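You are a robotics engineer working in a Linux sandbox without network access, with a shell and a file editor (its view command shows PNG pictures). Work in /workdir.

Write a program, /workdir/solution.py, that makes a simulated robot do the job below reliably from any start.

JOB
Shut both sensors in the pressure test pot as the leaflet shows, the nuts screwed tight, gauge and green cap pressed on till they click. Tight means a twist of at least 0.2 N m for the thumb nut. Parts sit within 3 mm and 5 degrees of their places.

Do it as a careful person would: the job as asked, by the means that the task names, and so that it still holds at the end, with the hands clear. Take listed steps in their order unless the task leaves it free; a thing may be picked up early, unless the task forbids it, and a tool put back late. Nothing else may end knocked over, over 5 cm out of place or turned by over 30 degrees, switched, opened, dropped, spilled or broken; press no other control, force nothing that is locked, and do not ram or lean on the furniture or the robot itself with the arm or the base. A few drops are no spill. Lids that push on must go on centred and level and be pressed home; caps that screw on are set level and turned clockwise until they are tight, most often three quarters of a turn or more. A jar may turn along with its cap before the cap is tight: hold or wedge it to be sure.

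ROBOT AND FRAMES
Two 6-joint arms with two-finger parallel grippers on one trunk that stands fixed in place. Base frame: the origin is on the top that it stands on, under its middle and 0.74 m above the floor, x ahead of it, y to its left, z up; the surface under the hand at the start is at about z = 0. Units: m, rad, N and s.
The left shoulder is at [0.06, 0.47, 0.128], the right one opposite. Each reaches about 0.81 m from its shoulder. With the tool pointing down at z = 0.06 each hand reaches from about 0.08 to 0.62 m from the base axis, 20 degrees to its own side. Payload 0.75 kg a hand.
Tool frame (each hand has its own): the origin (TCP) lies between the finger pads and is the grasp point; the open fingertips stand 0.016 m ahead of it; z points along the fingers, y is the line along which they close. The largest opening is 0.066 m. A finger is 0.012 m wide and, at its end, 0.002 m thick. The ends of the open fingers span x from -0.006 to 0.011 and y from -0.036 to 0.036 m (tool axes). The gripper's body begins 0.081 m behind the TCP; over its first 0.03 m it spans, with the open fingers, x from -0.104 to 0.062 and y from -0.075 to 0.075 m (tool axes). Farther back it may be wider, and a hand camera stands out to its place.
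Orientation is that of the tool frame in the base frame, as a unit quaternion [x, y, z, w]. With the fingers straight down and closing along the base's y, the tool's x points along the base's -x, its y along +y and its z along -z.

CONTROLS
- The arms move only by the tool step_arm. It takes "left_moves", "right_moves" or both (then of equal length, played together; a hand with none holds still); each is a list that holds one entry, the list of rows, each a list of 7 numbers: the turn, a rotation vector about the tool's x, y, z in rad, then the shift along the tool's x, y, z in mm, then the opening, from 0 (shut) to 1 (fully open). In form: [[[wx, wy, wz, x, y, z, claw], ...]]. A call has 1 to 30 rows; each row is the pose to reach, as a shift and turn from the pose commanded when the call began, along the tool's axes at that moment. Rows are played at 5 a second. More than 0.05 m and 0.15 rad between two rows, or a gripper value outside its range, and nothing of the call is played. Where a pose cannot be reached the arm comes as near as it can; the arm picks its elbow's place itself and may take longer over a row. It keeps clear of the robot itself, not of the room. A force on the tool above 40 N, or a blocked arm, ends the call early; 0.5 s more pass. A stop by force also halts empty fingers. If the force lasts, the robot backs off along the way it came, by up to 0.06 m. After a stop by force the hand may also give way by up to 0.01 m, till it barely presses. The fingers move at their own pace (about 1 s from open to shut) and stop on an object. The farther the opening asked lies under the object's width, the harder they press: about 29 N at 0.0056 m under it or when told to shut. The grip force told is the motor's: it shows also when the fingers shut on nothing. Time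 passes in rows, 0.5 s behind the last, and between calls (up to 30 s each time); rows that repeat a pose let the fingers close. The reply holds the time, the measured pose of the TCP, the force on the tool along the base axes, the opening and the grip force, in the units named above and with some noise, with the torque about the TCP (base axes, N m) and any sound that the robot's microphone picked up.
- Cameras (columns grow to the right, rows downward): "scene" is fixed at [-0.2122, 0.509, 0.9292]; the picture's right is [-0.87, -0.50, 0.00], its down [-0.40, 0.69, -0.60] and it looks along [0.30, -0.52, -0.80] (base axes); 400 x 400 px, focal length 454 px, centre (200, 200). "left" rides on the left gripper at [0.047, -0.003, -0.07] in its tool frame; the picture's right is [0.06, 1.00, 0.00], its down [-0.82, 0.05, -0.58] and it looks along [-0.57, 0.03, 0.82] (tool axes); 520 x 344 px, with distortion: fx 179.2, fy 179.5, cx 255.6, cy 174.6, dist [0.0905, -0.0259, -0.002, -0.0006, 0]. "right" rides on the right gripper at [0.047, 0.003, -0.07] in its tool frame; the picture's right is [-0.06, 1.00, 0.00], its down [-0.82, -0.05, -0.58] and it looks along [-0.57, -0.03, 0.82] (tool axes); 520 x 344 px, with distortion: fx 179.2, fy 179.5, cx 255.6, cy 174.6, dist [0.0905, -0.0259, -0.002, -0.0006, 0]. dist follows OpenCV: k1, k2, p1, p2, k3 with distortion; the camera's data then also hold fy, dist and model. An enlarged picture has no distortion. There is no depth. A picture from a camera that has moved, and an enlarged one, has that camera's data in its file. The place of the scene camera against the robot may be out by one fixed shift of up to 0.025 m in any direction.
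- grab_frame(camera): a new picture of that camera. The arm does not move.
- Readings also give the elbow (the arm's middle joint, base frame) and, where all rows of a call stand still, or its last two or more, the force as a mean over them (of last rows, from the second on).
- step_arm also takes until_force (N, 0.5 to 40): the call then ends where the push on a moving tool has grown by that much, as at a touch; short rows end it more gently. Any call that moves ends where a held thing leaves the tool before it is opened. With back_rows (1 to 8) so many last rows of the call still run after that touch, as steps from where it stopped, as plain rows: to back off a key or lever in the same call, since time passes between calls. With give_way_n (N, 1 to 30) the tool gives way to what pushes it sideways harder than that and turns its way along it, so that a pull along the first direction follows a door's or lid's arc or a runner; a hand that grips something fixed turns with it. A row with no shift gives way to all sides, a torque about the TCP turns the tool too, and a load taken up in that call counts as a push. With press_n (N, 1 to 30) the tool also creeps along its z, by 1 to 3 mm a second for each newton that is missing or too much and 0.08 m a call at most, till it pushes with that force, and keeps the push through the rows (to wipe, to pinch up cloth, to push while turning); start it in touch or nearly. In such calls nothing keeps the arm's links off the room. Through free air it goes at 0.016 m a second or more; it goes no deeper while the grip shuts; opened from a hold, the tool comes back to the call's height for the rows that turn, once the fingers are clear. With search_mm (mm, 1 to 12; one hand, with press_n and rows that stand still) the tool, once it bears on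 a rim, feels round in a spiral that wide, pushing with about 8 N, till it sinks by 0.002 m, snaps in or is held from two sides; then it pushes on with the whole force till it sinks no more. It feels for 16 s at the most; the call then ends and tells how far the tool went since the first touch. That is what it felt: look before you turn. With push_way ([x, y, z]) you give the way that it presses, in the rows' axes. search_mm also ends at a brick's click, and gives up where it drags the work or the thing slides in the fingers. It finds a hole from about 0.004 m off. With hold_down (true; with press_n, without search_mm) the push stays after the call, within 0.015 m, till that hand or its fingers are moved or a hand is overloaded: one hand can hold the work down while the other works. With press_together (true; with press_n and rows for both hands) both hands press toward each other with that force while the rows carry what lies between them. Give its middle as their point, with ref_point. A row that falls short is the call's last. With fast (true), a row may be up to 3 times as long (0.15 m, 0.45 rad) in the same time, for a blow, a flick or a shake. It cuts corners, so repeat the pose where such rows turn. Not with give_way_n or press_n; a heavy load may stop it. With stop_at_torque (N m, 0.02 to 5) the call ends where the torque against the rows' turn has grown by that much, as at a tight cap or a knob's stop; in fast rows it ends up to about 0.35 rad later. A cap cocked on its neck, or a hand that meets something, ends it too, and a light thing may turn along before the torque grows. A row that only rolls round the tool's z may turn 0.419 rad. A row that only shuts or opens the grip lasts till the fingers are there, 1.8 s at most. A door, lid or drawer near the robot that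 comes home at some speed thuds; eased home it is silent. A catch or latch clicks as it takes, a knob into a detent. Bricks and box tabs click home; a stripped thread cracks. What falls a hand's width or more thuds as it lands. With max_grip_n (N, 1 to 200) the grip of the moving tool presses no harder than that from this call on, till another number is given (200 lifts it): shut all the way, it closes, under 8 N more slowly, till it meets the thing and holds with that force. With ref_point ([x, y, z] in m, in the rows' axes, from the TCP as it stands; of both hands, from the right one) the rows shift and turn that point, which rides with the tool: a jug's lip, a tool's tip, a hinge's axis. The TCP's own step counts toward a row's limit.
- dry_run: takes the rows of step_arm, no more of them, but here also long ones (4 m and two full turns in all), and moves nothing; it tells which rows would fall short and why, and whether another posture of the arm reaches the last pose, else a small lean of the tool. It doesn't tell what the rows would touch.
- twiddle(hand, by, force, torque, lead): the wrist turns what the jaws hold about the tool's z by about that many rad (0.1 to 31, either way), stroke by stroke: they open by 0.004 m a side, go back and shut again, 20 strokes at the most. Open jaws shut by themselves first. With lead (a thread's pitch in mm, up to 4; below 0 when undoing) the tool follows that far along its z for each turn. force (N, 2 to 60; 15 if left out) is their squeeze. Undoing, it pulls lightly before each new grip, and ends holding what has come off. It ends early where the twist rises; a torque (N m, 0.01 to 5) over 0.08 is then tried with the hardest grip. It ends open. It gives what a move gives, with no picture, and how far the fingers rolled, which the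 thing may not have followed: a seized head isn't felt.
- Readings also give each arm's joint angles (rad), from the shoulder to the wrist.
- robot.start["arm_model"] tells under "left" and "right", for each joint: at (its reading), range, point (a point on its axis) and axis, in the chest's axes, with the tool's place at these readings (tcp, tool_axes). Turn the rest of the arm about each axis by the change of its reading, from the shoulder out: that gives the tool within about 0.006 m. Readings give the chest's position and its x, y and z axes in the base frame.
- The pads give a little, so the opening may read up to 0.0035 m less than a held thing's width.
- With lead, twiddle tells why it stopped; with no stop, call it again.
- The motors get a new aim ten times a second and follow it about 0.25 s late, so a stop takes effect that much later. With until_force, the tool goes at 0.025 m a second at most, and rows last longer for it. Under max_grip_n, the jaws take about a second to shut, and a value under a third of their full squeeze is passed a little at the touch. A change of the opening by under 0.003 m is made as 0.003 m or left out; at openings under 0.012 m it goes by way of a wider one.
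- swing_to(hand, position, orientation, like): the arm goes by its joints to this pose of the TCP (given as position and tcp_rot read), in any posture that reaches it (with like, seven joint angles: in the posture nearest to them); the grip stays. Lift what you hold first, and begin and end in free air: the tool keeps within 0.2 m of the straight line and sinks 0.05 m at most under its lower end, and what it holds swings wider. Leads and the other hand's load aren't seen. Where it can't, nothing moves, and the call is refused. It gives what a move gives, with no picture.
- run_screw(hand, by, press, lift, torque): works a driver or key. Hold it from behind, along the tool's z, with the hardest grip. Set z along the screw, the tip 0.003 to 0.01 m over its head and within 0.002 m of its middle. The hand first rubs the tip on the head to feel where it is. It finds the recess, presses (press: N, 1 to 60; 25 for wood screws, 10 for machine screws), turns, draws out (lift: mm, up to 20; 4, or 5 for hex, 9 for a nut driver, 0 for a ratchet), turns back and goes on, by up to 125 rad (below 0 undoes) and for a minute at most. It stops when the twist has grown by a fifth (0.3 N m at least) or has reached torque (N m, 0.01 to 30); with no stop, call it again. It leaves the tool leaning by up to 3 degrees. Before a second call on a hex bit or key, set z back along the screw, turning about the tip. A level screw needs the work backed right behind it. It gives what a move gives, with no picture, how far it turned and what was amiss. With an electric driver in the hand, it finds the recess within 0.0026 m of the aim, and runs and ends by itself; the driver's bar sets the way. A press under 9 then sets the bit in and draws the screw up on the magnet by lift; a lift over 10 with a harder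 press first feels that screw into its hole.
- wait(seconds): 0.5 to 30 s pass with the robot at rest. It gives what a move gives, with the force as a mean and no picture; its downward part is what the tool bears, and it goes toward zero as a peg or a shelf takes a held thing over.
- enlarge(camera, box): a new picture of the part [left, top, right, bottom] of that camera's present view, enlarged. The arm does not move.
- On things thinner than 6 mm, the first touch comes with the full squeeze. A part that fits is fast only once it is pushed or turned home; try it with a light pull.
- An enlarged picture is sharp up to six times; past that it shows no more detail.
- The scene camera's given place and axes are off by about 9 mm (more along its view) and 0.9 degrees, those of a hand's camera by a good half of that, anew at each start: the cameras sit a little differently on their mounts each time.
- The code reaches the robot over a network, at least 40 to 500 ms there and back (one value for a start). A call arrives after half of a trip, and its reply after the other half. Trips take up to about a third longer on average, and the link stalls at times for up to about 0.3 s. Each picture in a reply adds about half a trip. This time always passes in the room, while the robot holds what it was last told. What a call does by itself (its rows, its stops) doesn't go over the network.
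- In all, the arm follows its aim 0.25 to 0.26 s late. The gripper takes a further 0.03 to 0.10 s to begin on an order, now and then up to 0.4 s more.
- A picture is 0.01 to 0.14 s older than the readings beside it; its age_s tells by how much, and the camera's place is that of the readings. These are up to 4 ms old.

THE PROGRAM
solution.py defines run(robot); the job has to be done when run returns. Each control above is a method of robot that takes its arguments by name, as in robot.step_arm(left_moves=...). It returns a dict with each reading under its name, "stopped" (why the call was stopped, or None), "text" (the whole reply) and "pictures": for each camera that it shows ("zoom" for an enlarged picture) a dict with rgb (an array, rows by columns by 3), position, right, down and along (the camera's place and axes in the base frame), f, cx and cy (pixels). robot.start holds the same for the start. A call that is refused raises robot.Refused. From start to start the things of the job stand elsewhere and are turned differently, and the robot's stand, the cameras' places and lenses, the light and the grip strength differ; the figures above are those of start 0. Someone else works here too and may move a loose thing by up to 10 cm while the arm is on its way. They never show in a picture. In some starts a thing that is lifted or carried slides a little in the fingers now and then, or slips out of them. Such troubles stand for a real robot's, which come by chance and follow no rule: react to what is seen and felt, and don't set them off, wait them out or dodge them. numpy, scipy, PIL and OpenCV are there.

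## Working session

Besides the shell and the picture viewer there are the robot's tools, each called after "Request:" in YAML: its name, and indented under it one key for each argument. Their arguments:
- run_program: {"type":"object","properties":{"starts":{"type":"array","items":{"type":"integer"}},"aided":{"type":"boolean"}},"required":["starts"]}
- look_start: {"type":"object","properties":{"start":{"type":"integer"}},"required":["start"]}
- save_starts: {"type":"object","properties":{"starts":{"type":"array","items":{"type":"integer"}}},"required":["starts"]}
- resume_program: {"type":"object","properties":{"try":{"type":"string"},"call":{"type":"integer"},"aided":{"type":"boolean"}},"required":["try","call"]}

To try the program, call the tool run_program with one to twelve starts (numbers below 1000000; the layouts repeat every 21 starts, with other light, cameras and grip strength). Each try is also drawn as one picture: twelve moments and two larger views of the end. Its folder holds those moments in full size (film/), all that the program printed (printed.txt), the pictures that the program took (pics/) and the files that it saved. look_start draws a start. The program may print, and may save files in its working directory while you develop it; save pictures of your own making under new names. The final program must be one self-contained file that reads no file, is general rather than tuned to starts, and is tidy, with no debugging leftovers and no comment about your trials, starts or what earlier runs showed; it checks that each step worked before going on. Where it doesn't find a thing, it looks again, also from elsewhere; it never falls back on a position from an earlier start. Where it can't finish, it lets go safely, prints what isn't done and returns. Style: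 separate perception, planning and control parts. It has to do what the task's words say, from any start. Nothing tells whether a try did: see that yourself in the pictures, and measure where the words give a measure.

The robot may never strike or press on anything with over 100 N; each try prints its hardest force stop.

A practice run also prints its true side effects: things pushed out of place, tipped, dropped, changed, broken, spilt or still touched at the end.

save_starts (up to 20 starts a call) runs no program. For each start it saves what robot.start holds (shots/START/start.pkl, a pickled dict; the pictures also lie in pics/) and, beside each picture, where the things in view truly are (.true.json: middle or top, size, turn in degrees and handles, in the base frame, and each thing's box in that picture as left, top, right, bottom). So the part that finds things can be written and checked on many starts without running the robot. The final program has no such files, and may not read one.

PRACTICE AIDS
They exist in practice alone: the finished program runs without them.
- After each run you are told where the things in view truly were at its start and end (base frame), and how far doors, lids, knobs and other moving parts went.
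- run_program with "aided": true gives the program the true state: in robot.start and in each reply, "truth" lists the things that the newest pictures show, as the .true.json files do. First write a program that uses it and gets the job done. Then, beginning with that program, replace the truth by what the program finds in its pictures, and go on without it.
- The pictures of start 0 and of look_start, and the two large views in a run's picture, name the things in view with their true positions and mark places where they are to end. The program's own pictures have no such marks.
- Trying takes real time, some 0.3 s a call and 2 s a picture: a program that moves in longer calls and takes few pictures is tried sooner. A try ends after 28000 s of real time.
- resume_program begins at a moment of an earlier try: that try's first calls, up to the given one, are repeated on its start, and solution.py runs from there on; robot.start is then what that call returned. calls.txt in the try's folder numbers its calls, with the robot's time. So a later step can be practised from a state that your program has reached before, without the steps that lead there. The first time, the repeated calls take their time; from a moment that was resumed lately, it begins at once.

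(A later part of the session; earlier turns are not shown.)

```bash
cd /workdir && ls -la && cat src/a_geometry.py
```

```text
total 560
drwxr-xr-x  8 agent agent   4096 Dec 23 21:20 .
drwxr-xr-x 22 root  root    4096 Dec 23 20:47 ..
-rw-r--r--  1 agent agent   6416 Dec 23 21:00 ba4.pkl
-rw-r--r--  1 agent agent  14494 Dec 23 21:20 dev.py
-rw-r--r--  1 agent agent   1234 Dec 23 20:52 e1.py
-rw-r--r--  1 agent agent   1407 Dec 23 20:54 e2.py
-rw-r--r--  1 agent agent   2153 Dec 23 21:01 e3.py
-rw-r--r--  1 agent agent   2103 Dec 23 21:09 e4.py
-rw-r--r--  1 agent agent    662 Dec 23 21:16 e5.py
-rw-r--r--  1 agent agent 197655 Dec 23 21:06 kin_005_start0.pkl
-rw-r--r--  1 agent agent 198010 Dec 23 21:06 kin_005_start1.pkl
-rw-r--r--  1 agent agent    751 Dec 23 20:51 mont.py
-rw-r--r--  1 agent agent    687 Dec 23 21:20 o0.txt
-rw-r--r--  1 agent agent    685 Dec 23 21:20 o1.txt
-rw-r--r--  1 agent agent    687 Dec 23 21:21 o2.txt
drwxr-xr-x  2 agent agent   4096 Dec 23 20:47 pics
drwxr-xr-x 10 agent agent   4096 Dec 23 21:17 runs
drwxr-xr-x 22 agent agent   4096 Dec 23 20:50 shots
-rw-r--r--  1 agent agent   2515 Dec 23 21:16 solution.py
drwxr-xr-x  2 agent agent   4096 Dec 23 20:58 src
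drwxr-xr-x  3 agent agent   4096 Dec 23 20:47 start0
-rw-r--r--  1 agent agent    730 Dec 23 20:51 t1.py
-rw-r--r--  1 agent agent    344 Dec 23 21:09 t10.py
-rw-r--r--  1 agent agent    733 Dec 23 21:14 t11.py
-rw-r--r--  1 agent agent   1494 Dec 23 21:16 t12.py
-rw-r--r--  1 agent agent    309 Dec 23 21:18 t13.py
-rw-r--r--  1 agent agent    489 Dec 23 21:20 t14.py
-rw-r--r--  1 agent agent    485 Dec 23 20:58 t2.py
-rw-r--r--  1 agent agent    321 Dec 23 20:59 t3.py
-rw-r--r--  1 agent agent    573 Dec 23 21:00 t4.py
-rw-r--r--  1 agent agent    947 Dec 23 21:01 t5.py
-rw-r--r--  1 agent agent    893 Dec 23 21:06 t6.py
-rw-r--r--  1 agent agent   1264 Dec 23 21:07 t7.py
-rw-r--r--  1 agent agent    835 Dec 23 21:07 t8.py
-rw-r--r--  1 agent agent   1247 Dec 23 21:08 t9.py
drwxr-xr-x  2 agent agent   4096 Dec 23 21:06 v
-rw-r--r--  1 agent agent   7253 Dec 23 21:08 xkin.py
-rw-r--r--  1 agent agent   1853 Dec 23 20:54 xlib.py
import cv2
import numpy as np
from scipy.spatial.transform import Rotation

# ======================================================================
# Geometry. Lengths are in mm, poses are 4 x 4 matrices.
# ======================================================================

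DEG = np.pi / 180
UP = np.array([0.0, 0.0, 1.0])


def pose(position=(0, 0, 0), rotation=None):
    T = np.eye(4)
    T[:3, 3] = position
    if rotation is not None:
        T[:3, :3] = rotation
    return T


def shift(x=0.0, y=0.0, z=0.0):
    return pose((x, y, z))


def turn(x=0.0, y=0.0, z=0.0):
    """The pose that only turns, by this rotation vector."""
    return pose(rotation=cv2.Rodrigues(np.array([x, y, z], float))[0])


def inverse(T):
    return pose(-T[:3, :3].T @ T[:3, 3], T[:3, :3].T)


def apply(T, points):
    return np.asarray(points, float) @ T[:3, :3].T + T[:3, 3]


def step_pose(step):
    """The pose for a step [rotation vector, shift]."""
    return shift(*step[3:]) @ turn(*step[:3])


def step_of(T):
    return np.r_[Rotation.from_matrix(T[:3, :3]).as_rotvec(), T[:3, 3]]


def adjoint(T):
    """Carries a small step from the frame T to the frame that T is given in."""
    R, p = T[:3, :3], T[:3, 3]
    return np.block([[R, np.zeros((3, 3))], [np.cross(p, R.T).T, R]])


def unit(v):
    v = np.asarray(v, float)
    return v / np.maximum(np.linalg.norm(v, axis=-1, keepdims=True), 1e-12)


def length(v):
    return float(np.linalg.norm(v))


def wrap(angle, period=2 * np.pi):
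    return (angle + period / 2) % period - period / 2


def bearing(v):
    return float(np.arctan2(v[1], v[0]))


def compass(angle):
    return np.array([np.cos(angle), np.sin(angle), 0.0])


def tilt_of(T):
    return float(np.arccos(np.clip(T[2, 2], -1, 1)))


class Round:
    """An upright cylinder, cone or tube. `skin` and `top` name how its faces look."""

    def __init__(self, skin, radius, z0, z1, at=(0, 0), top_radius=None, bore=0.0, top=None):
        self.skin, self.top = skin, top or skin
        self.r0, self.r1 = radius, radius if top_radius is None else top_radius
        self.z0, self.z1, self.bore = z0, z1, bore
        self.at = np.array([at[0], at[1], 0.0])
        self.slope = (self.r1 - self.r0) / (z1 - z0)

    def hit(self, eye, rays):
        """How far along each ray the solid is met, and whether on its top."""
        o = eye - self.at
        dx, dy, dz = rays.T
        cap_z, cap_r = (self.z1, self.r1) if o[2] > self.z1 else (self.z0, self.r0)
        t = (cap_z - o[2]) / dz
        rho = np.hypot(o[0] + t * dx, o[1] + t * dy)
        cap = np.where((t > 0) & (rho <= cap_r) & (rho >= self.bore), t, np.inf)
        best = cap
        walls = [(self.r0 + self.slope * (o[2] - self.z0), self.slope, -1)]
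        if self.bore:
            walls.append((self.bore, 0.0, 1))
        for r, k, side in walls:
            a = dx * dx + dy * dy - (k * dz) ** 2
            b = o[0] * dx + o[1] * dy - k * r * dz
            disc = b * b - a * (o[0] ** 2 + o[1] ** 2 - r * r)
            t = (-b + side * np.sqrt(np.maximum(disc, 0))) / a
            z = o[2] + t * dz
            met = (disc > 0) & (t > 0) & (z >= self.z0) & (z <= self.z1)
            best = np.minimum(best, np.where(met, t, np.inf))
        return best, (best == cap) & (o[2] > self.z1)

    def edges(self, eye, spacing):
        """Points and tangents on the rims and on the outline seen from `eye`."""
        points, tangents = [], []
        rims = [(self.r0, self.z0), (self.r1, self.z1)] if self.z1 - self.z0 > 0.1 else [(self.r1, self.z1)]
        if self.bore:
            rims += [(self.bore, z) for _, z in rims]
        for r, z in rims:
            a = np.linspace(0, 2 * np.pi, max(10, int(2 * np.pi * r / spacing)), endpoint=False)
            points.append(np.c_[r * np.cos(a), r * np.sin(a), np.full(len(a), z)])
            tangents.append(np.c_[-np.sin(a), np.cos(a), np.zeros(len(a))])
        o = eye - self.at
        cosine = (self.r0 + self.slope * (o[2] - self.z0)) / max(np.hypot(o[0], o[1]), 1e-9)
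        count = int(round((self.z1 - self.z0) / spacing))
        if abs(cosine) < 1 and count:
            s = (np.arange(count)[:, None] + 0.5) / count
            for side in (-1, 1):
                out = compass(bearing(o) + side * np.arccos(cosine))
                foot, head = out * self.r0 + UP * self.z0, out * self.r1 + UP * self.z1
                points.append(foot + s * (head - foot))
                tangents.append(np.tile(unit(head - foot), (count, 1)))
        return np.vstack(points) + self.at, np.vstack(tangents)

    def distance(self, points):
        """How far the points are from the solid, about; below zero inside."""
        p = points - self.at
        rho = np.hypot(p[..., 0], p[..., 1])
        radial = rho - max(self.r0, self.r1)
        if self.bore:
            radial = np.maximum(radial, self.bore - rho)
        axial = np.maximum(self.z0 - p[..., 2], p[..., 2] - self.z1)
        return np.hypot(np.maximum(radial, 0), np.maximum(axial, 0)) + np.minimum(np.maximum(radial, axial), 0)


class Block:
    """A box along the axes, which may taper to `top_x` and `top_y`."""

    def __init__(self, skin, x, y, z, top=None, top_x=None, top_y=None):
        self.skin, self.top = skin, top or skin
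        levels = ((x, y, z[0]), (top_x or x, top_y or y, z[1]))
        self.corners = np.array([[(xs[i], ys[j], h) for i, j in ((0, 0), (1, 0), (1, 1), (0, 1))]
                                 for xs, ys, h in levels], float)
        low, high = self.corners
        sides = unit(np.cross(np.roll(low, -1, axis=0) - low, high - low))
        self.normals = np.vstack([sides, -UP, UP])
        self.offsets = np.r_[(sides * low).sum(axis=1), -z[0], z[1]]

    def hit(self, eye, rays):
        along = rays @ self.normals.T
        t = (self.offsets - self.normals @ eye) / along
        entries = np.where(along < 0, t, -np.inf)
        near, far = entries.max(axis=1), np.where(along < 0, np.inf, t).min(axis=1)
        return np.where((near < far) & (near > 0), near, np.inf), near == entries[:, 5]

    def edges(self, eye, spacing):
        low, high = self.corners
        starts = np.vstack([low, high, low])
        spans = np.vstack([np.roll(low, -1, axis=0), np.roll(high, -1, axis=0), high]) - starts
        counts = np.round(np.linalg.norm(spans, axis=1) / spacing).astype(int)
        which = np.repeat(np.arange(12), counts)
        share = np.concatenate([(np.arange(n) + 0.5) / max(n, 1) for n in counts])
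        return starts[which] + share[:, None] * spans[which], unit(spans)[which]

    def distance(self, points):
        beyond = points @ self.normals.T - self.offsets
        return np.linalg.norm(np.maximum(beyond, 0), axis=-1) + np.minimum(beyond.max(axis=-1), 0)
```

```bash
cd /workdir && cat dev.py && cat xlib.py && cat xkin.py && cat e5.py
```

```text
import pickle, numpy as np, cv2
exec(open('/workdir/src/a_geometry.py').read())
np.set_printoptions(precision=2,suppress=True,linewidth=170)
import os
COFF=float(os.environ.get('COFF',0.5)); GAM=float(os.environ.get('GAM',1))
def load(run):
    log=pickle.load(open(f'/workdir/runs/{run}/log.pkl','rb'))
    views=[];last=log[0][2]
    for name,kw,r in log:
        if 'left_position' in r: last=r
        if name=='enlarge':
            p=r['pictures']['zoom']; cam=kw['camera']
            v=dict(cam=cam,rgb=p['rgb'],f=p['f'],c=np.array([p['cx'],p['cy']])-COFF,T=pose(np.array(p['position'])*1000,Rotation.from_matrix(np.c_[p['right'],p['down'],p['along']]).as_matrix()),read=last,truth=r.get('truth'),pic=p,box=kw['box'])
            if cam!='scene':
                v['tool']=pose(np.array(last[cam+'_position'])*1000,Rotation.from_quat(last[cam+'_tcp_rot']).as_matrix())
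                v['q']=np.array(last[cam+'_joint angles'])[[0,1,3,4,5,6]]
            views.append(v)
    return log,views
# ---------- offline edge fitting
SKINS={ # weights on (lightness, red-green, blue-green)
 '':(0,0,0),'red':(0,1,0),'black':(-1,0,0),'yellow':(0,0,-1),'yellow top':(1,0,-1),'blue':(0,-.7,.7),'brass':(0,.3,-1),'brass top':(0.2,.3,-1),
 'green':(0,-1,-.5),'dial':(1,0,0),'steel':(0,0,3),'steel top':(0,0,3),'glass':(0,-3,1),'hole':(-1,0,0),'wood':(0,1,-.5),'finger':(-1,0,0)}
def feats(rgb):
    g=np.log(cv2.GaussianBlur(rgb.astype(np.float32),(0,0),0.7)+12)
    return np.dstack([g.mean(2),g[...,0]-g[...,1],g[...,2]-g[...,1]])
def proj(v,Pc): return Pc[...,:2]/Pc[...,2:]*v['f']+v['c']
def cast(bodies,Tc,rays):
    best=np.full(len(rays),np.inf); skin=np.full(len(rays),'',object); who=np.full(len(rays),-1); k=0
    for name,(T,solids) in bodies.items():
        A=inverse(T)@Tc; d=rays@A[:3,:3].T
        for s in solids:
            t,top=s.hit(A[:3,3],d); m=t<best
            best[m]=t[m]; skin[m]=np.where(top[m],s.top,s.skin); who[m]=k; k+=1
    return best,skin,who
def allpts(solids,eye,sp):
    E=[s.edges(eye,sp) for s in solids]
    return np.vstack([e[0] for e in E]),np.vstack([e[1] for e in E]),np.concatenate([np.full(len(e[0]),i) for i,e in enumerate(E)])
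def outline(v,Tc,bodies,name,px=6,delta=0.25):
    T,solids=bodies[name]; A=inverse(Tc)@T; eye=inverse(A)[:3,3]
    sp=px*length(eye)/v['f']
    P,Tg,sid=allpts(solids,eye,sp)
    Pc=apply(A,P); uv=proj(v,Pc); h,w=v['rgb'].shape[:2]
    ok=(Pc[:,2]>20)&(uv>3).all(1)&(uv[:,0]<w-4)&(uv[:,1]<h-4)
    idx=np.nonzero(ok)[0]
    if not len(idx): return None
    P,Tg,sid,Pc,uv=P[ok],Tg[ok],sid[ok],Pc[ok],uv[ok]
    t=unit(proj(v,apply(A,P+0.01*Tg))-uv); n=np.c_[-t[:,1],t[:,0]]
    out=[]
    for s in (-1,1):
        out.append(cast(bodies,Tc,np.c_[(uv+s*delta*n-v['c'])/v['f'],np.ones(len(uv))]))
    off=0
    for nm,(_,ss) in bodies.items():
        if nm==name: break
        off+=len(ss)
    (da,sa,wa),(db,sb,wb)=out
    own=(wa==sid+off)|(wb==sid+off)
    ok=own&(sa!=sb)&(np.minimum(da,db)>Pc[:,2]-3)
    W=np.array([np.subtract(SKINS[b],SKINS[a]) for a,b in zip(sa,sb)],float)
    ok&=np.abs(W).sum(1)>0
    if not ok.any(): return None
    return dict(P=P[ok],uv=uv[ok],n=n[ok],W=W[ok],idx=idx[ok],eye=eye,sp=sp,sid=sid[ok],sa=sa[ok],sb=sb[ok])
def sample(img,xy):
    xy=xy.astype(np.float32); return cv2.remap(img,xy[...,0],xy[...,1],cv2.INTER_LINEAR,borderMode=cv2.BORDER_REPLICATE)
def search(v,o,R):
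    if 'F' not in v: v['F']=feats(v['rgb']); v['G']=cv2.GaussianBlur(255*(v['rgb'].astype(np.float32)/255)**GAM,(0,0),0.7)
    ts=np.arange(-R-1,R+1.01,0.5); n=o['n']; t=np.c_[n[:,1],-n[:,0]]
    xy=o['uv'][:,None]+ts[None,:,None]*n[:,None]
    pr=sum(sample(v['F'],xy+k*t[:,None]) for k in (-1,0,1))/3
    pg=sum(sample(v['G'],xy+k*t[:,None]) for k in (-1,0,1))/3
    S=np.einsum('ntc,nc->nt',pr[:,4:]-pr[:,:-4],o['W']); ts=ts[2:-2]
    G=np.linalg.norm(pg[:,3:-1]-pg[:,1:-3],axis=2)
    k=np.argmax(S*np.exp(-0.5*(ts/R)**2),1); i=np.arange(len(k)); st=S[i,k]
    near=np.abs(np.arange(len(ts))[None]-k[:,None])<=2
    k=np.clip(np.argmax(G*near,1),1,len(ts)-2)
    a,b,c=G[i,k-1],G[i,k],G[i,k+1]
    off=ts[k]+0.5*np.clip(0.5*(a-c)/np.minimum(a-2*b+c,-1e-6),-1,1)
    return off,(st>0.07)&(b>1.5)
def coarse(v,os,R):
    if 'F' not in v: v['F']=feats(v['rgb']); v['G']=cv2.GaussianBlur(255*(v['rgb'].astype(np.float32)/255)**GAM,(0,0),0.7)
    s=max(1.,R/15); F=cv2.GaussianBlur(v['F'],(0,0),s)
    uv=np.vstack([o['uv'] for o in os]); n=np.vstack([o['n'] for o in os]); W=np.vstack([o['W'] for o in os])
    g=np.arange(-R,R+.1,s); D=np.stack(np.meshgrid(g,g),-1).reshape(-1,2)
    xy=uv[:,None]+D[None]
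    S=np.einsum('ntc,nc->nt',sample(F,xy+1.5*s*n[:,None])-sample(F,xy-1.5*s*n[:,None]),W)
    return D[np.argmax(np.clip(S,-.1,.3).sum(0))]
def draw(v,os,scale=1,res=None):
    im=cv2.resize(v['rgb'],None,fx=scale,fy=scale,interpolation=cv2.INTER_CUBIC)
    for j,o in enumerate(os):
        for i,p in enumerate(o['uv']):
            col=(0,255,0) if 'ok' not in o or o['ok'][i] else (255,0,255)
            cv2.circle(im,tuple(np.round(((p+.5)*scale-.5)*16).astype(int)),12,col,-1,cv2.LINE_AA,4)
    return im
G0=dict(a1=80,a2=200,a3=320,h1=80,h2=200,h3=320,bR=74,bH=12,bc=1,oR=43,oH=24,oc=2,rodR=62,rr=3,rT=130,blkW=12,blkL=104,blkH=14,inY=92,inR=6,inH=26,niR=3.5,niH=38,ribL=20,ribW=2.5,ribH=4,
 kR=52.5,kr=44,rR=54,rr2=44,rl=3,cL=37,cW=21,sL=34.5,s0=3.5,s1=17,gR=50,gr=45,lR=72,l0=5,l1=13,lc=1,pR=10,pc=1,pr=4,hR=3.5,hC=62,
 nR=12.2,n0=4,nr=3,nC=7,gaR=25,ga0=24,gaD=23,capR=7,seL=33,seW=6,seH=32,stR=4,stC=5.5)
G0.update(a1=90,a2=210,a3=330,h1=90,h2=210,h3=330,bH=14,bc=.6,oR=44.5,oH=26,blkW=13.4,blkL=104,blkH=14,inY=91.3,inR=6.5,inH=24,niR=3.7,niH=35.2,kr=45.5,rr2=45.4,rl=2.3,sL=34.5,s0=3.6,s1=16.5,gr=45.3,l0=6,l1=13.2,pR=10.9,pc=.3,pr=4.2,nR=12.37,n0=5,nr=3.3,nC=7.5,seL=32.5,seW=6.2,seH=33.7,stR=4.1)
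def models(g):
    class O: pass
    o=O(); o.__dict__.update(g); g=o
    rods=[g.rodR*compass(a*DEG)[:2] for a in (g.a1,g.a2,g.a3)]
    M={}
    M['base']=[Round('steel',g.bR,1,g.bH-g.bc),Round('steel',g.bR,g.bH-g.bc,g.bH,top_radius=g.bR-g.bc),Round('steel',g.oR,g.bH,g.oH-g.oc),Round('steel',g.oR,g.oH-g.oc,g.oH,top_radius=g.oR-g.oc),
      Block('steel',(-g.blkW,g.blkW),(-g.blkL,-70),(0,g.blkH)),Round('brass',g.inR,g.blkH,g.inH,(0,-g.inY)),Round('brass',g.niR,g.inH,g.niH-.7,(0,-g.inY)),Round('brass',g.niR,g.niH-.7,g.niH,(0,-g.inY),g.niR-.7)]
    for a in rods: M['base']+=[Round('steel',g.rr,g.bH,g.rT-3,a),Round('steel',g.rr-.5,g.rT-3,g.rT,a,g.rr-1)]
    M['black']=[Round('black',g.kR,0,6,bore=g.kr)]
    M['red']=[Round('red',g.rR,8-g.rl,8,bore=g.rr2),Round('red',g.rR,0,8-g.rl,bore=50.5)]
    Y=dict(top='yellow top')
    M['cradle']=[Block('yellow',(-g.cL,g.cL),(-g.cW,g.cW),(0,5))]+[Block('yellow',(-g.cL,g.cL),y,(5,20),**Y) for y in((-g.cW,-g.s1),(-g.s0,g.s0),(g.s1,g.cW))]+[Block('yellow',x,(-g.cW,g.cW),(5,20),**Y) for x in((-g.cL,-g.sL),(g.sL,g.cL))]
    M['barrel']=[Round('glass',g.gR,0,90,bore=g.gr)]
    M['lid']=[Round('blue',g.lR,g.l0,g.l1-g.lc),Round('blue',g.lR,g.l1-g.lc,g.l1,top_radius=g.lR-g.lc),Round('brass',g.pR,g.l1,35-g.pc),Round('brass',g.pR,35-g.pc,35,top_radius=g.pR-g.pc),Round('hole',g.pr,35,35.02)]+[Round('hole',g.hR,g.l1,g.l1+.02,g.hC*compass(a*DEG)) for a in (g.h1,g.h2,g.h3)]
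    M['nut']=[Round('brass',g.nC,0,g.n0),Round('brass',g.nR,g.n0,14),Round('brass',g.nR,14,15,top_radius=11.3),Round('hole',g.nr,15,15.02)]
    M['gauge']=[Round('black',g.gaR,g.ga0-5,42.3),Round('black',g.gaR,42.3,43,top_radius=g.gaR-.7),Round('dial',g.gaD,43,43.02)]
    M['cap']=[Round('green',g.capR,0,14)]
    M['sensor']=[Block('black',(-g.seL,g.seL),(-g.seW,g.seW),(12,g.seH-4)),Round('steel',g.stR,g.seH-4,68)]
    return M
NAMES={'test pot base':'base','lower seal':'black','upper seal':'red','sensor cradle':'cradle','clear barrel':'barrel','pot lid':'lid','thumb nut':'nut','pressure gauge':'gauge','inlet cap':'cap','finished sensor':'sensor'}
def truth_poses(truths):
    P={}
    for tr in truths:
        for t in tr:
            if t['name'] not in NAMES: continue
            k=NAMES[t['name']]; c=np.array(t['centre'])*1000
            T=shift(c[0],c[1],t['foot_top_z'][0]*1000)@turn(z=t['yaw']*DEG)
            if k=='base': T=T@shift(y=15)
            if any(n.rstrip('0123456789')==k and length(U[:2,3]-T[:2,3])<8 for n,U in P.items()): continue
            P[k+str(sum(n.rstrip('0123456789')==k for n in P))]=T
    return P
def kind(n): return n.rstrip('0123456789')
def fingermask(v):
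    # dark region attached to the lower image border in nominal finger area
    h,w=v['rgb'].shape[:2]
    m=np.zeros((h,w),np.uint8)
    if v['cam']=='scene': return m
    for poly in ([(-1.6,.05),(-.22,-.26),(-.2,-.05),(-.6,1.1),(-1.6,1.1)],[(1.6,.05),(.22,-.26),(.2,-.05),(.6,1.1),(1.6,1.1)]):
        p=np.array(poly)+[0.06*(1 if v['cam']=='left' else -1),0]
        cv2.fillPoly(m,[(p*v['f']+v['c']).astype(np.int32)],1)
    return m

def measure(v,Tc,B,R,names=None,px=6):
    if 'mask' not in v: v['mask']=fingermask(v)
    os={}
    for n in (names or B):
        o=outline(v,Tc,B,n,px)
        if o is None: continue
        k=v['mask'][o['uv'][:,1].astype(int),o['uv'][:,0].astype(int)]==0
        if k.sum()<6: continue
        o={a:(b[k] if a not in('eye','sp') else b) for a,b in o.items()}
        o['off'],o['ok']=search(v,o,R); os[n]=o
    return os
def jac(v,A,o):
    # residual rows wrt a step of the point cloud in the camera frame
    Pc=apply(A,o['P']); n=o['n']; z=Pc[:,2:]
    g=np.c_[n*v['f']/z,-(n*Pc[:,:2]).sum(1,keepdims=True)*v['f']/z**2]
    return np.c_[np.cross(Pc,g),g],g
def fitcam(vs,B,sig=(.06,.06,.06,6,6,6),Rs=(12,8,5,3,3,2),first=True):
    # vs: views of one posture; D is the camera correction in the camera frame
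    D=vs[0].get('D',np.eye(4))
    if first:
        v=vs[0]; os=measure(v,v['T']@D,B,3)
        if os:
            d=coarse(v,list(os.values()),25); D=D@turn(d[1]/v['f'],-d[0]/v['f'],0)
    for it,R in enumerate(Rs):
        H=np.diag(1/np.array(sig)**2); b=-H@step_of(D); rows=[]
        for v in (vs if it>=2 or not first else vs[:1]):
            v['os']=measure(v,v['T']@D,B,R*(1 if v is vs[0] else 2))
            for n,o in v['os'].items():
                J,_=jac(v,inverse(v['T']@D)@B[n][0],o); s=1 if v is vs[0] else 2
                rows.append((-J[o['ok']]/s,o['off'][o['ok']]/s))
        if not rows: break
        J=np.vstack([r[0] for r in rows]); r=np.concatenate([r[1] for r in rows]); x=np.zeros(6)
        for k in range(6):
            w=1/(1+((r-J@x)/(R/4))**2)**2/(R/2)**2
            x=np.linalg.solve(H+J.T@(w[:,None]*J),b+J.T@(w*r))
        D=D@step_pose(x)
    for v in vs: v['D']=D
    return D
def groups(V):
    Gs=[]
    for v in V:
        if Gs and Gs[-1][0]['cam']==v['cam'] and (Gs[-1][0]['read'] is v['read'] or v['cam']=='scene'): Gs[-1].append(v)
        else: Gs.append([v])
    return Gs
def ba(Gs,P,g,keys,Rs=(5,4,3,2,2),P0=None,gs=2.,zfree=()):
    P0=P0 or dict(P); g0=dict(g); names=list(P)
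    for R in Rs:
        M=models(g); B={n:(T,M[kind(n)]) for n,T in P.items()}
        Mk=[models({**g,k:g[k]+1e-3}) for k in keys]
        nk=len(keys); N=nk+6*len(names)+6*len(Gs); H=np.zeros((N,N)); b=np.zeros(N)
        for i,k in enumerate(keys): H[i,i]=1/gs**2; b[i]=(g0[k]-g[k])/gs**2
        for i,n in enumerate(names):
            s=np.array([1e-4,1e-4,.01,.4,.4,.02]); sl=slice(nk+6*i,nk+6*i+6)
            if n in zfree: s=np.array([.1,.1,.1,5,5,5])
            H[sl,sl]=np.diag(1/s**2); b[sl]=-step_of(inverse(P0[n])@P[n])/s**2
        Js=[];rs=[]
        for j,vs in enumerate(Gs):
            c=nk+6*len(names)+6*j; s=np.array([.1,.1,.1,15,15,15]); sl=slice(c,c+6)
            H[sl,sl]=np.diag(1/s**2); b[sl]=-step_of(vs[0]['D'])/s**2
            for v in vs:
                zs=max(1,(v['f']/190)**.6) if v['cam']!='scene' else 1
                v['os']=measure(v,v['T']@v['D'],B,R*zs)
                for n,o in v['os'].items():
                    A=inverse(v['T']@v['D'])@P[n]; Jc,gr=jac(v,A,o); J=np.zeros((len(Jc),N))
                    J[:,sl]=-Jc; i=names.index(n); J[:,nk+6*i:nk+6*i+6]=Jc@adjoint(A)
                    for i,Mi in enumerate(Mk):
                        s0=M[kind(n)]; s1=Mi[kind(n)]
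                        if all(all(np.array_equal(x,y) for x,y in zip(a.__dict__.values(),b_.__dict__.values())) for a,b_ in zip(s0,s1)): continue
                        Pk=allpts(s1,o['eye'],o['sp'])[0]
                        if len(Pk)!=len(allpts(s0,o['eye'],o['sp'])[0]): continue
                        J[:,i]=(((Pk[o['idx']]-o['P'])/1e-3@A[:3,:3].T)*gr).sum(1)
                    Js.append(J[o['ok']]/zs); rs.append(o['off'][o['ok']]/zs)
        J=np.vstack(Js); r=np.concatenate(rs); x=np.zeros(N)
        for k in range(6):
            w=1/(1+((r-J@x)/(R/3))**2)**2/.7**2
            Hh=H+J.T@(w[:,None]*J); x=np.linalg.solve(Hh,b+J.T@(w*r))
        print('R',R,'n',len(r),'mad',np.median(np.abs(r-J@x)))
        for i,k in enumerate(keys): g[k]+=x[i]
        for i,n in enumerate(names): P[n]=P[n]@step_pose(x[nk+6*i:nk+6*i+6])
        for j,vs in enumerate(Gs):
            c=nk+6*len(names)+6*j; D=vs[0]['D']@step_pose(x[c:c+6])
            for v in vs: v['D']=D
    sd=np.sqrt(np.diag(np.linalg.inv(Hh)))
    print(' '.join(f'{k}={g[k]:.2f}({sd[i]:.2f})' for i,k in enumerate(keys)))
    return g,P
def rectify(v,T,half=80,ppm=4):
    a=np.arange(-half,half,1/ppm); X,Y=np.meshgrid(a,-a)
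    Pc=apply(inverse(v['T']@v['D'])@T,np.dstack([X,Y,0*X]))
    im=sample(v['rgb'],proj(v,Pc)).copy(); c=half*ppm
    return im,c
class Kin:
    def __init__(s,m):
        k=[0,1,3,4,5,6]
        s.at=np.array(m['at'])[k]; s.pt=np.array(m['point'])[k]*1000+[0,0,128]; s.ax=unit(np.array(m['axis'])[k]); s.lim=np.array(m['range'])[k]
        s.T0=pose(np.array(m['tcp'])*1000+[0,0,128],Rotation.from_matrix(np.array(m['tool_axes']).T).as_matrix())
    def fk(s,q):
        T=np.eye(4); S=[];pts=[]
        for i in range(6):
            a=T[:3,:3]@s.ax[i]; p=apply(T,s.pt[i]); S.append(np.r_[a,np.cross(p,a)]); pts.append(p)
            T=T@shift(*s.pt[i])@turn(*(s.ax[i]*(q[i]-s.at[i])))@shift(*-s.pt[i])
        T=T@s.T0
        return T,adjoint(inverse(T))@np.array(S).T,np.array(pts),np.array(S)
    def ik(s,T,q):
        q=np.array(q,float)
        for i in range(8):
            U,J,_,_=s.fk(q); q=q+np.linalg.solve(J,step_of(inverse(U)@T))
        return q
def nominal(cam):
    s=1 if cam=='left' else -1
    return pose((47,-3*s,-70),Rotation.from_matrix(np.array([[.06*s,1,0],[-.82,.05*s,-.58],[-.57,.03*s,.82]]).T).as_matrix())
import numpy as np, pickle, time
from scipy.spatial.transform import Rotation as Rot
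class X:
    def __init__(s,robot):
        s.r=robot; s.last=robot.start; s.log=[('start',{},s.strip(robot.start))]; s.grip={'left':1.0,'right':1.0}; s.npic=0
    def strip(s,r):
        d={k:v for k,v in r.items() if k!='pictures'}
        d['pictures']={k:dict(p) for k,p in r.get('pictures',{}).items()}
        return d
    def call(s,name,**kw):
        r=getattr(s.r,name)(**kw)
        s.log.append((name,kw,s.strip(r)))
        if 'left_position' in r: s.last=r
        return r
    def pose(s,h):
        return np.array(s.last[h+'_position']),Rot.from_quat(s.last[h+'_tcp_rot']).as_matrix()
    def goto(s,h,p,R,g=None,step=0.035,hold=1,**kw):
        if g is not None: s.grip[h]=g
        p0,R0=s.pose(h)
        d=R0.T@(np.array(p)-p0); w=Rot.from_matrix(R0.T@R).as_rotvec()
        n=int(max(1,np.ceil(np.linalg.norm(d)/step),np.ceil(np.linalg.norm(w)/0.14)))
        rows=[list(w*k/n)+list(d*1000*k/n)+[s.grip[h]] for k in range(1,n+1)]
        rows+= [rows[-1]]*hold
        return s.call('step_arm',**{h+'_moves':[[[float(x) for x in r] for r in rows]]},**kw)
    def save(s):
        pickle.dump(s.log,open('log.pkl','wb'))
def down(yaw,tilt=0):
    # yaw: direction the camera looks to (minus tool x); tilt: fingers lean toward that direction
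    return Rot.from_euler('z',yaw,degrees=True).as_matrix()@Rot.from_euler('y',-tilt,degrees=True).as_matrix()@np.diag([-1.,1,-1])
def lookpose(T,az,el,d,beta=15):
    R=down(az,90-el-beta)
    a,e=np.radians(az),np.radians(el)
    c=np.array(T)-d*np.array([np.cos(e)*np.cos(a),np.cos(e)*np.sin(a),-np.sin(e)])
    return c+R@np.array([-0.047,0,0.07]),R
def zoombox(u,v,z):
    w,h=520/z,347/z
    u=np.clip(u,w/2,520-w/2); v=np.clip(v,h/2,344-h/2)
    return [int(u-w/2),int(v-h/2),int(u+w/2),int(v+h/2)]
import cv2
import numpy as np
from scipy.spatial.transform import Rotation

# ======================================================================
# Geometry. Lengths are in mm, poses are 4 x 4 matrices.
# ======================================================================

DEG = np.pi / 180
UP = np.array([0.0, 0.0, 1.0])


def pose(position=(0, 0, 0), rotation=None):
    T = np.eye(4)
    T[:3, 3] = position
    if rotation is not None:
        T[:3, :3] = rotation
    return T


def shift(x=0.0, y=0.0, z=0.0):
    return pose((x, y, z))


def turn(x=0.0, y=0.0, z=0.0):
    """The pose that only turns, by this rotation vector."""
    return pose(rotation=cv2.Rodrigues(np.array([x, y, z], float))[0])


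def inverse(T):
    return pose(-T[:3, :3].T @ T[:3, 3], T[:3, :3].T)


def apply(T, points):
    return np.asarray(points, float) @ T[:3, :3].T + T[:3, 3]


def step_pose(step):
    """The pose for a step [rotation vector, shift]."""
    return shift(*step[3:]) @ turn(*step[:3])


def step_of(T):
    return np.r_[Rotation.from_matrix(T[:3, :3]).as_rotvec(), T[:3, 3]]


def adjoint(T):
    """Carries a small step from the frame T to the frame that T is given in."""
    R, p = T[:3, :3], T[:3, 3]
    return np.block([[R, np.zeros((3, 3))], [np.cross(p, R.T).T, R]])


def unit(v):
    v = np.asarray(v, float)
    return v / np.maximum(np.linalg.norm(v, axis=-1, keepdims=True), 1e-12)


def length(v):
    return float(np.linalg.norm(v))


def wrap(angle, period=2 * np.pi):
    return (angle + period / 2) % period - period / 2


def bearing(v):
    return float(np.arctan2(v[1], v[0]))


def compass(angle):
    return np.array([np.cos(angle), np.sin(angle), 0.0])


def tilt_of(T):
    return float(np.arccos(np.clip(T[2, 2], -1, 1)))


class Round:
    """An upright cylinder, cone or tube. `skin` and `top` name how its faces look."""

    def __init__(self, skin, radius, z0, z1, at=(0, 0), top_radius=None, bore=0.0, top=None):
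        self.skin, self.top = skin, top or skin
        self.r0, self.r1 = radius, radius if top_radius is None else top_radius
        self.z0, self.z1, self.bore = z0, z1, bore
        self.at = np.array([at[0], at[1], 0.0])
        self.slope = (self.r1 - self.r0) / (z1 - z0)

    def hit(self, eye, rays):
        """How far along each ray the solid is met, and whether on its top."""
        o = eye - self.at
        dx, dy, dz = rays.T
        cap_z, cap_r = (self.z1, self.r1) if o[2] > self.z1 else (self.z0, self.r0)
        t = (cap_z - o[2]) / dz
        rho = np.hypot(o[0] + t * dx, o[1] + t * dy)
        cap = np.where((t > 0) & (rho <= cap_r) & (rho >= self.bore), t, np.inf)
        best = cap
        walls = [(self.r0 + self.slope * (o[2] - self.z0), self.slope, -1)]
        if self.bore:
            walls.append((self.bore, 0.0, 1))
        for r, k, side in walls:
            a = dx * dx + dy * dy - (k * dz) ** 2
            b = o[0] * dx + o[1] * dy - k * r * dz
            disc = b * b - a * (o[0] ** 2 + o[1] ** 2 - r * r)
            t = (-b + side * np.sqrt(np.maximum(disc, 0))) / a
            z = o[2] + t * dz
            met = (disc > 0) & (t > 0) & (z >= self.z0) & (z <= self.z1)
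            best = np.minimum(best, np.where(met, t, np.inf))
        return best, (best == cap) & (o[2] > self.z1)

    def edges(self, eye, spacing):
        """Points and tangents on the rims and on the outline seen from `eye`."""
        points, tangents = [], []
        rims = [(self.r0, self.z0), (self.r1, self.z1)] if self.z1 - self.z0 > 0.1 else [(self.r1, self.z1)]
        if self.bore:
            rims += [(self.bore, z) for _, z in rims]
        for r, z in rims:
            a = np.linspace(0, 2 * np.pi, max(10, int(2 * np.pi * r / spacing)), endpoint=False)
            points.append(np.c_[r * np.cos(a), r * np.sin(a), np.full(len(a), z)])
            tangents.append(np.c_[-np.sin(a), np.cos(a), np.zeros(len(a))])
        o = eye - self.at
        cosine = (self.r0 + self.slope * (o[2] - self.z0)) / max(np.hypot(o[0], o[1]), 1e-9)
        count = int(round((self.z1 - self.z0) / spacing))
        if abs(cosine) < 1 and count:
            s = (np.arange(count)[:, None] + 0.5) / count
            for side in (-1, 1):
                out = compass(bearing(o) + side * np.arccos(cosine))
                foot, head = out * self.r0 + UP * self.z0, out * self.r1 + UP * self.z1
                points.append(foot + s * (head - foot))
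                tangents.append(np.tile(unit(head - foot), (count, 1)))
        return np.vstack(points) + self.at, np.vstack(tangents)

    def distance(self, points):
        """How far the points are from the solid, about; below zero inside."""
        p = points - self.at
        rho = np.hypot(p[..., 0], p[..., 1])
        radial = rho - max(self.r0, self.r1)
        if self.bore:
            radial = np.maximum(radial, self.bore - rho)
        axial = np.maximum(self.z0 - p[..., 2], p[..., 2] - self.z1)
        return np.hypot(np.maximum(radial, 0), np.maximum(axial, 0)) + np.minimum(np.maximum(radial, axial), 0)


class Block:
    """A box along the axes. `skin` and `top` name how its faces look."""

    def __init__(self, skin, x, y, z, top=None):
        self.skin, self.top = skin, top or skin
        self.low, self.high = np.sort(np.array([x, y, z], float), axis=1).T

    def hit(self, eye, rays):
        a, b = (self.low - eye) / rays, (self.high - eye) / rays
        near, far = np.minimum(a, b), np.maximum(a, b).min(axis=1)
        t = near.max(axis=1)
        return np.where((t < far) & (t > 0), t, np.inf), (t == near[:, 2]) & (eye[2] > self.high[2])

    def edges(self, eye, spacing):
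        points, tangents = [np.zeros((0, 3))], [np.zeros((0, 3))]
        size = self.high - self.low
        for axis in range(3):
            count = int(round(size[axis] / spacing))
            for corner in ((0, 0), (0, 1), (1, 0), (1, 1)):
                share = np.tile(np.insert(corner, axis, 0).astype(float), (count, 1))
                share[:, axis] = (np.arange(count) + 0.5) / max(count, 1)
                points.append(self.low + share * size)
                tangents.append(np.tile(np.eye(3)[axis], (count, 1)))
        return np.vstack(points), np.vstack(tangents)

    def distance(self, points):
        q = np.maximum(self.low - points, points - self.high)
        return np.linalg.norm(np.maximum(q, 0), axis=-1) + np.minimum(q.max(axis=-1), 0)
class Kin:
    def __init__(s,m):
        k=[0,1,3,4,5,6]
        s.at=np.array(m['at'])[k]; s.pt=np.array(m['point'])[k]*1000+[0,0,128]; s.ax=unit(np.array(m['axis'])[k]); s.lim=np.array(m['range'])[k]
        s.T0=pose(np.array(m['tcp'])*1000+[0,0,128],Rotation.from_matrix(np.array(m['tool_axes']).T).as_matrix())
    def fk(s,q):
        T=np.eye(4); S=[];pts=[]
        for i in range(6):
            a=T[:3,:3]@s.ax[i]; p=apply(T,s.pt[i]); S.append(np.r_[a,np.cross(p,a)]); pts.append(p)
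            T=T@shift(*s.pt[i])@turn(*(s.ax[i]*(q[i]-s.at[i])))@shift(*-s.pt[i])
        T=T@s.T0
        return T,adjoint(inverse(T))@np.array(S).T,np.array(pts),np.array(S)
    def ik(s,T,q):
        q=np.array(q,float)
        for i in range(8):
            U,J,_,_=s.fk(q); q=q+np.linalg.solve(J,step_of(inverse(U)@T))
        return q
def run(robot):
    x=X(robot)
    x.goto('left',[0.27,0.2,0.22],down(-60)); x.goto('right',[0.27,-0.3,0.25],down(60,30))
    x.goto('right',[0.27,-0.22,0.3],down(90,60))
    p,R=lookpose([0.27,0.12,0.26],90,0,0.27); x.goto('right',p,R); x.goto('right',p,R)
    for yaw,g in ((0,1),(-90,1),(-90,0.0),(-180,0.3),(-90,0.3)):
        x.goto('left',[0.27,0.12,0.2],down(yaw),g=g);x.goto('left',[0.27,0.12,0.2],down(yaw),hold=4)
        x.call('wait',seconds=.5)
        x.call('enlarge',camera='right',box=zoombox(256,109,2.0))
        x.call('enlarge',camera='right',box=zoombox(256,75,5))
        x.call('enlarge',camera='left',box=[130,100,390,273])
    x.save()
```

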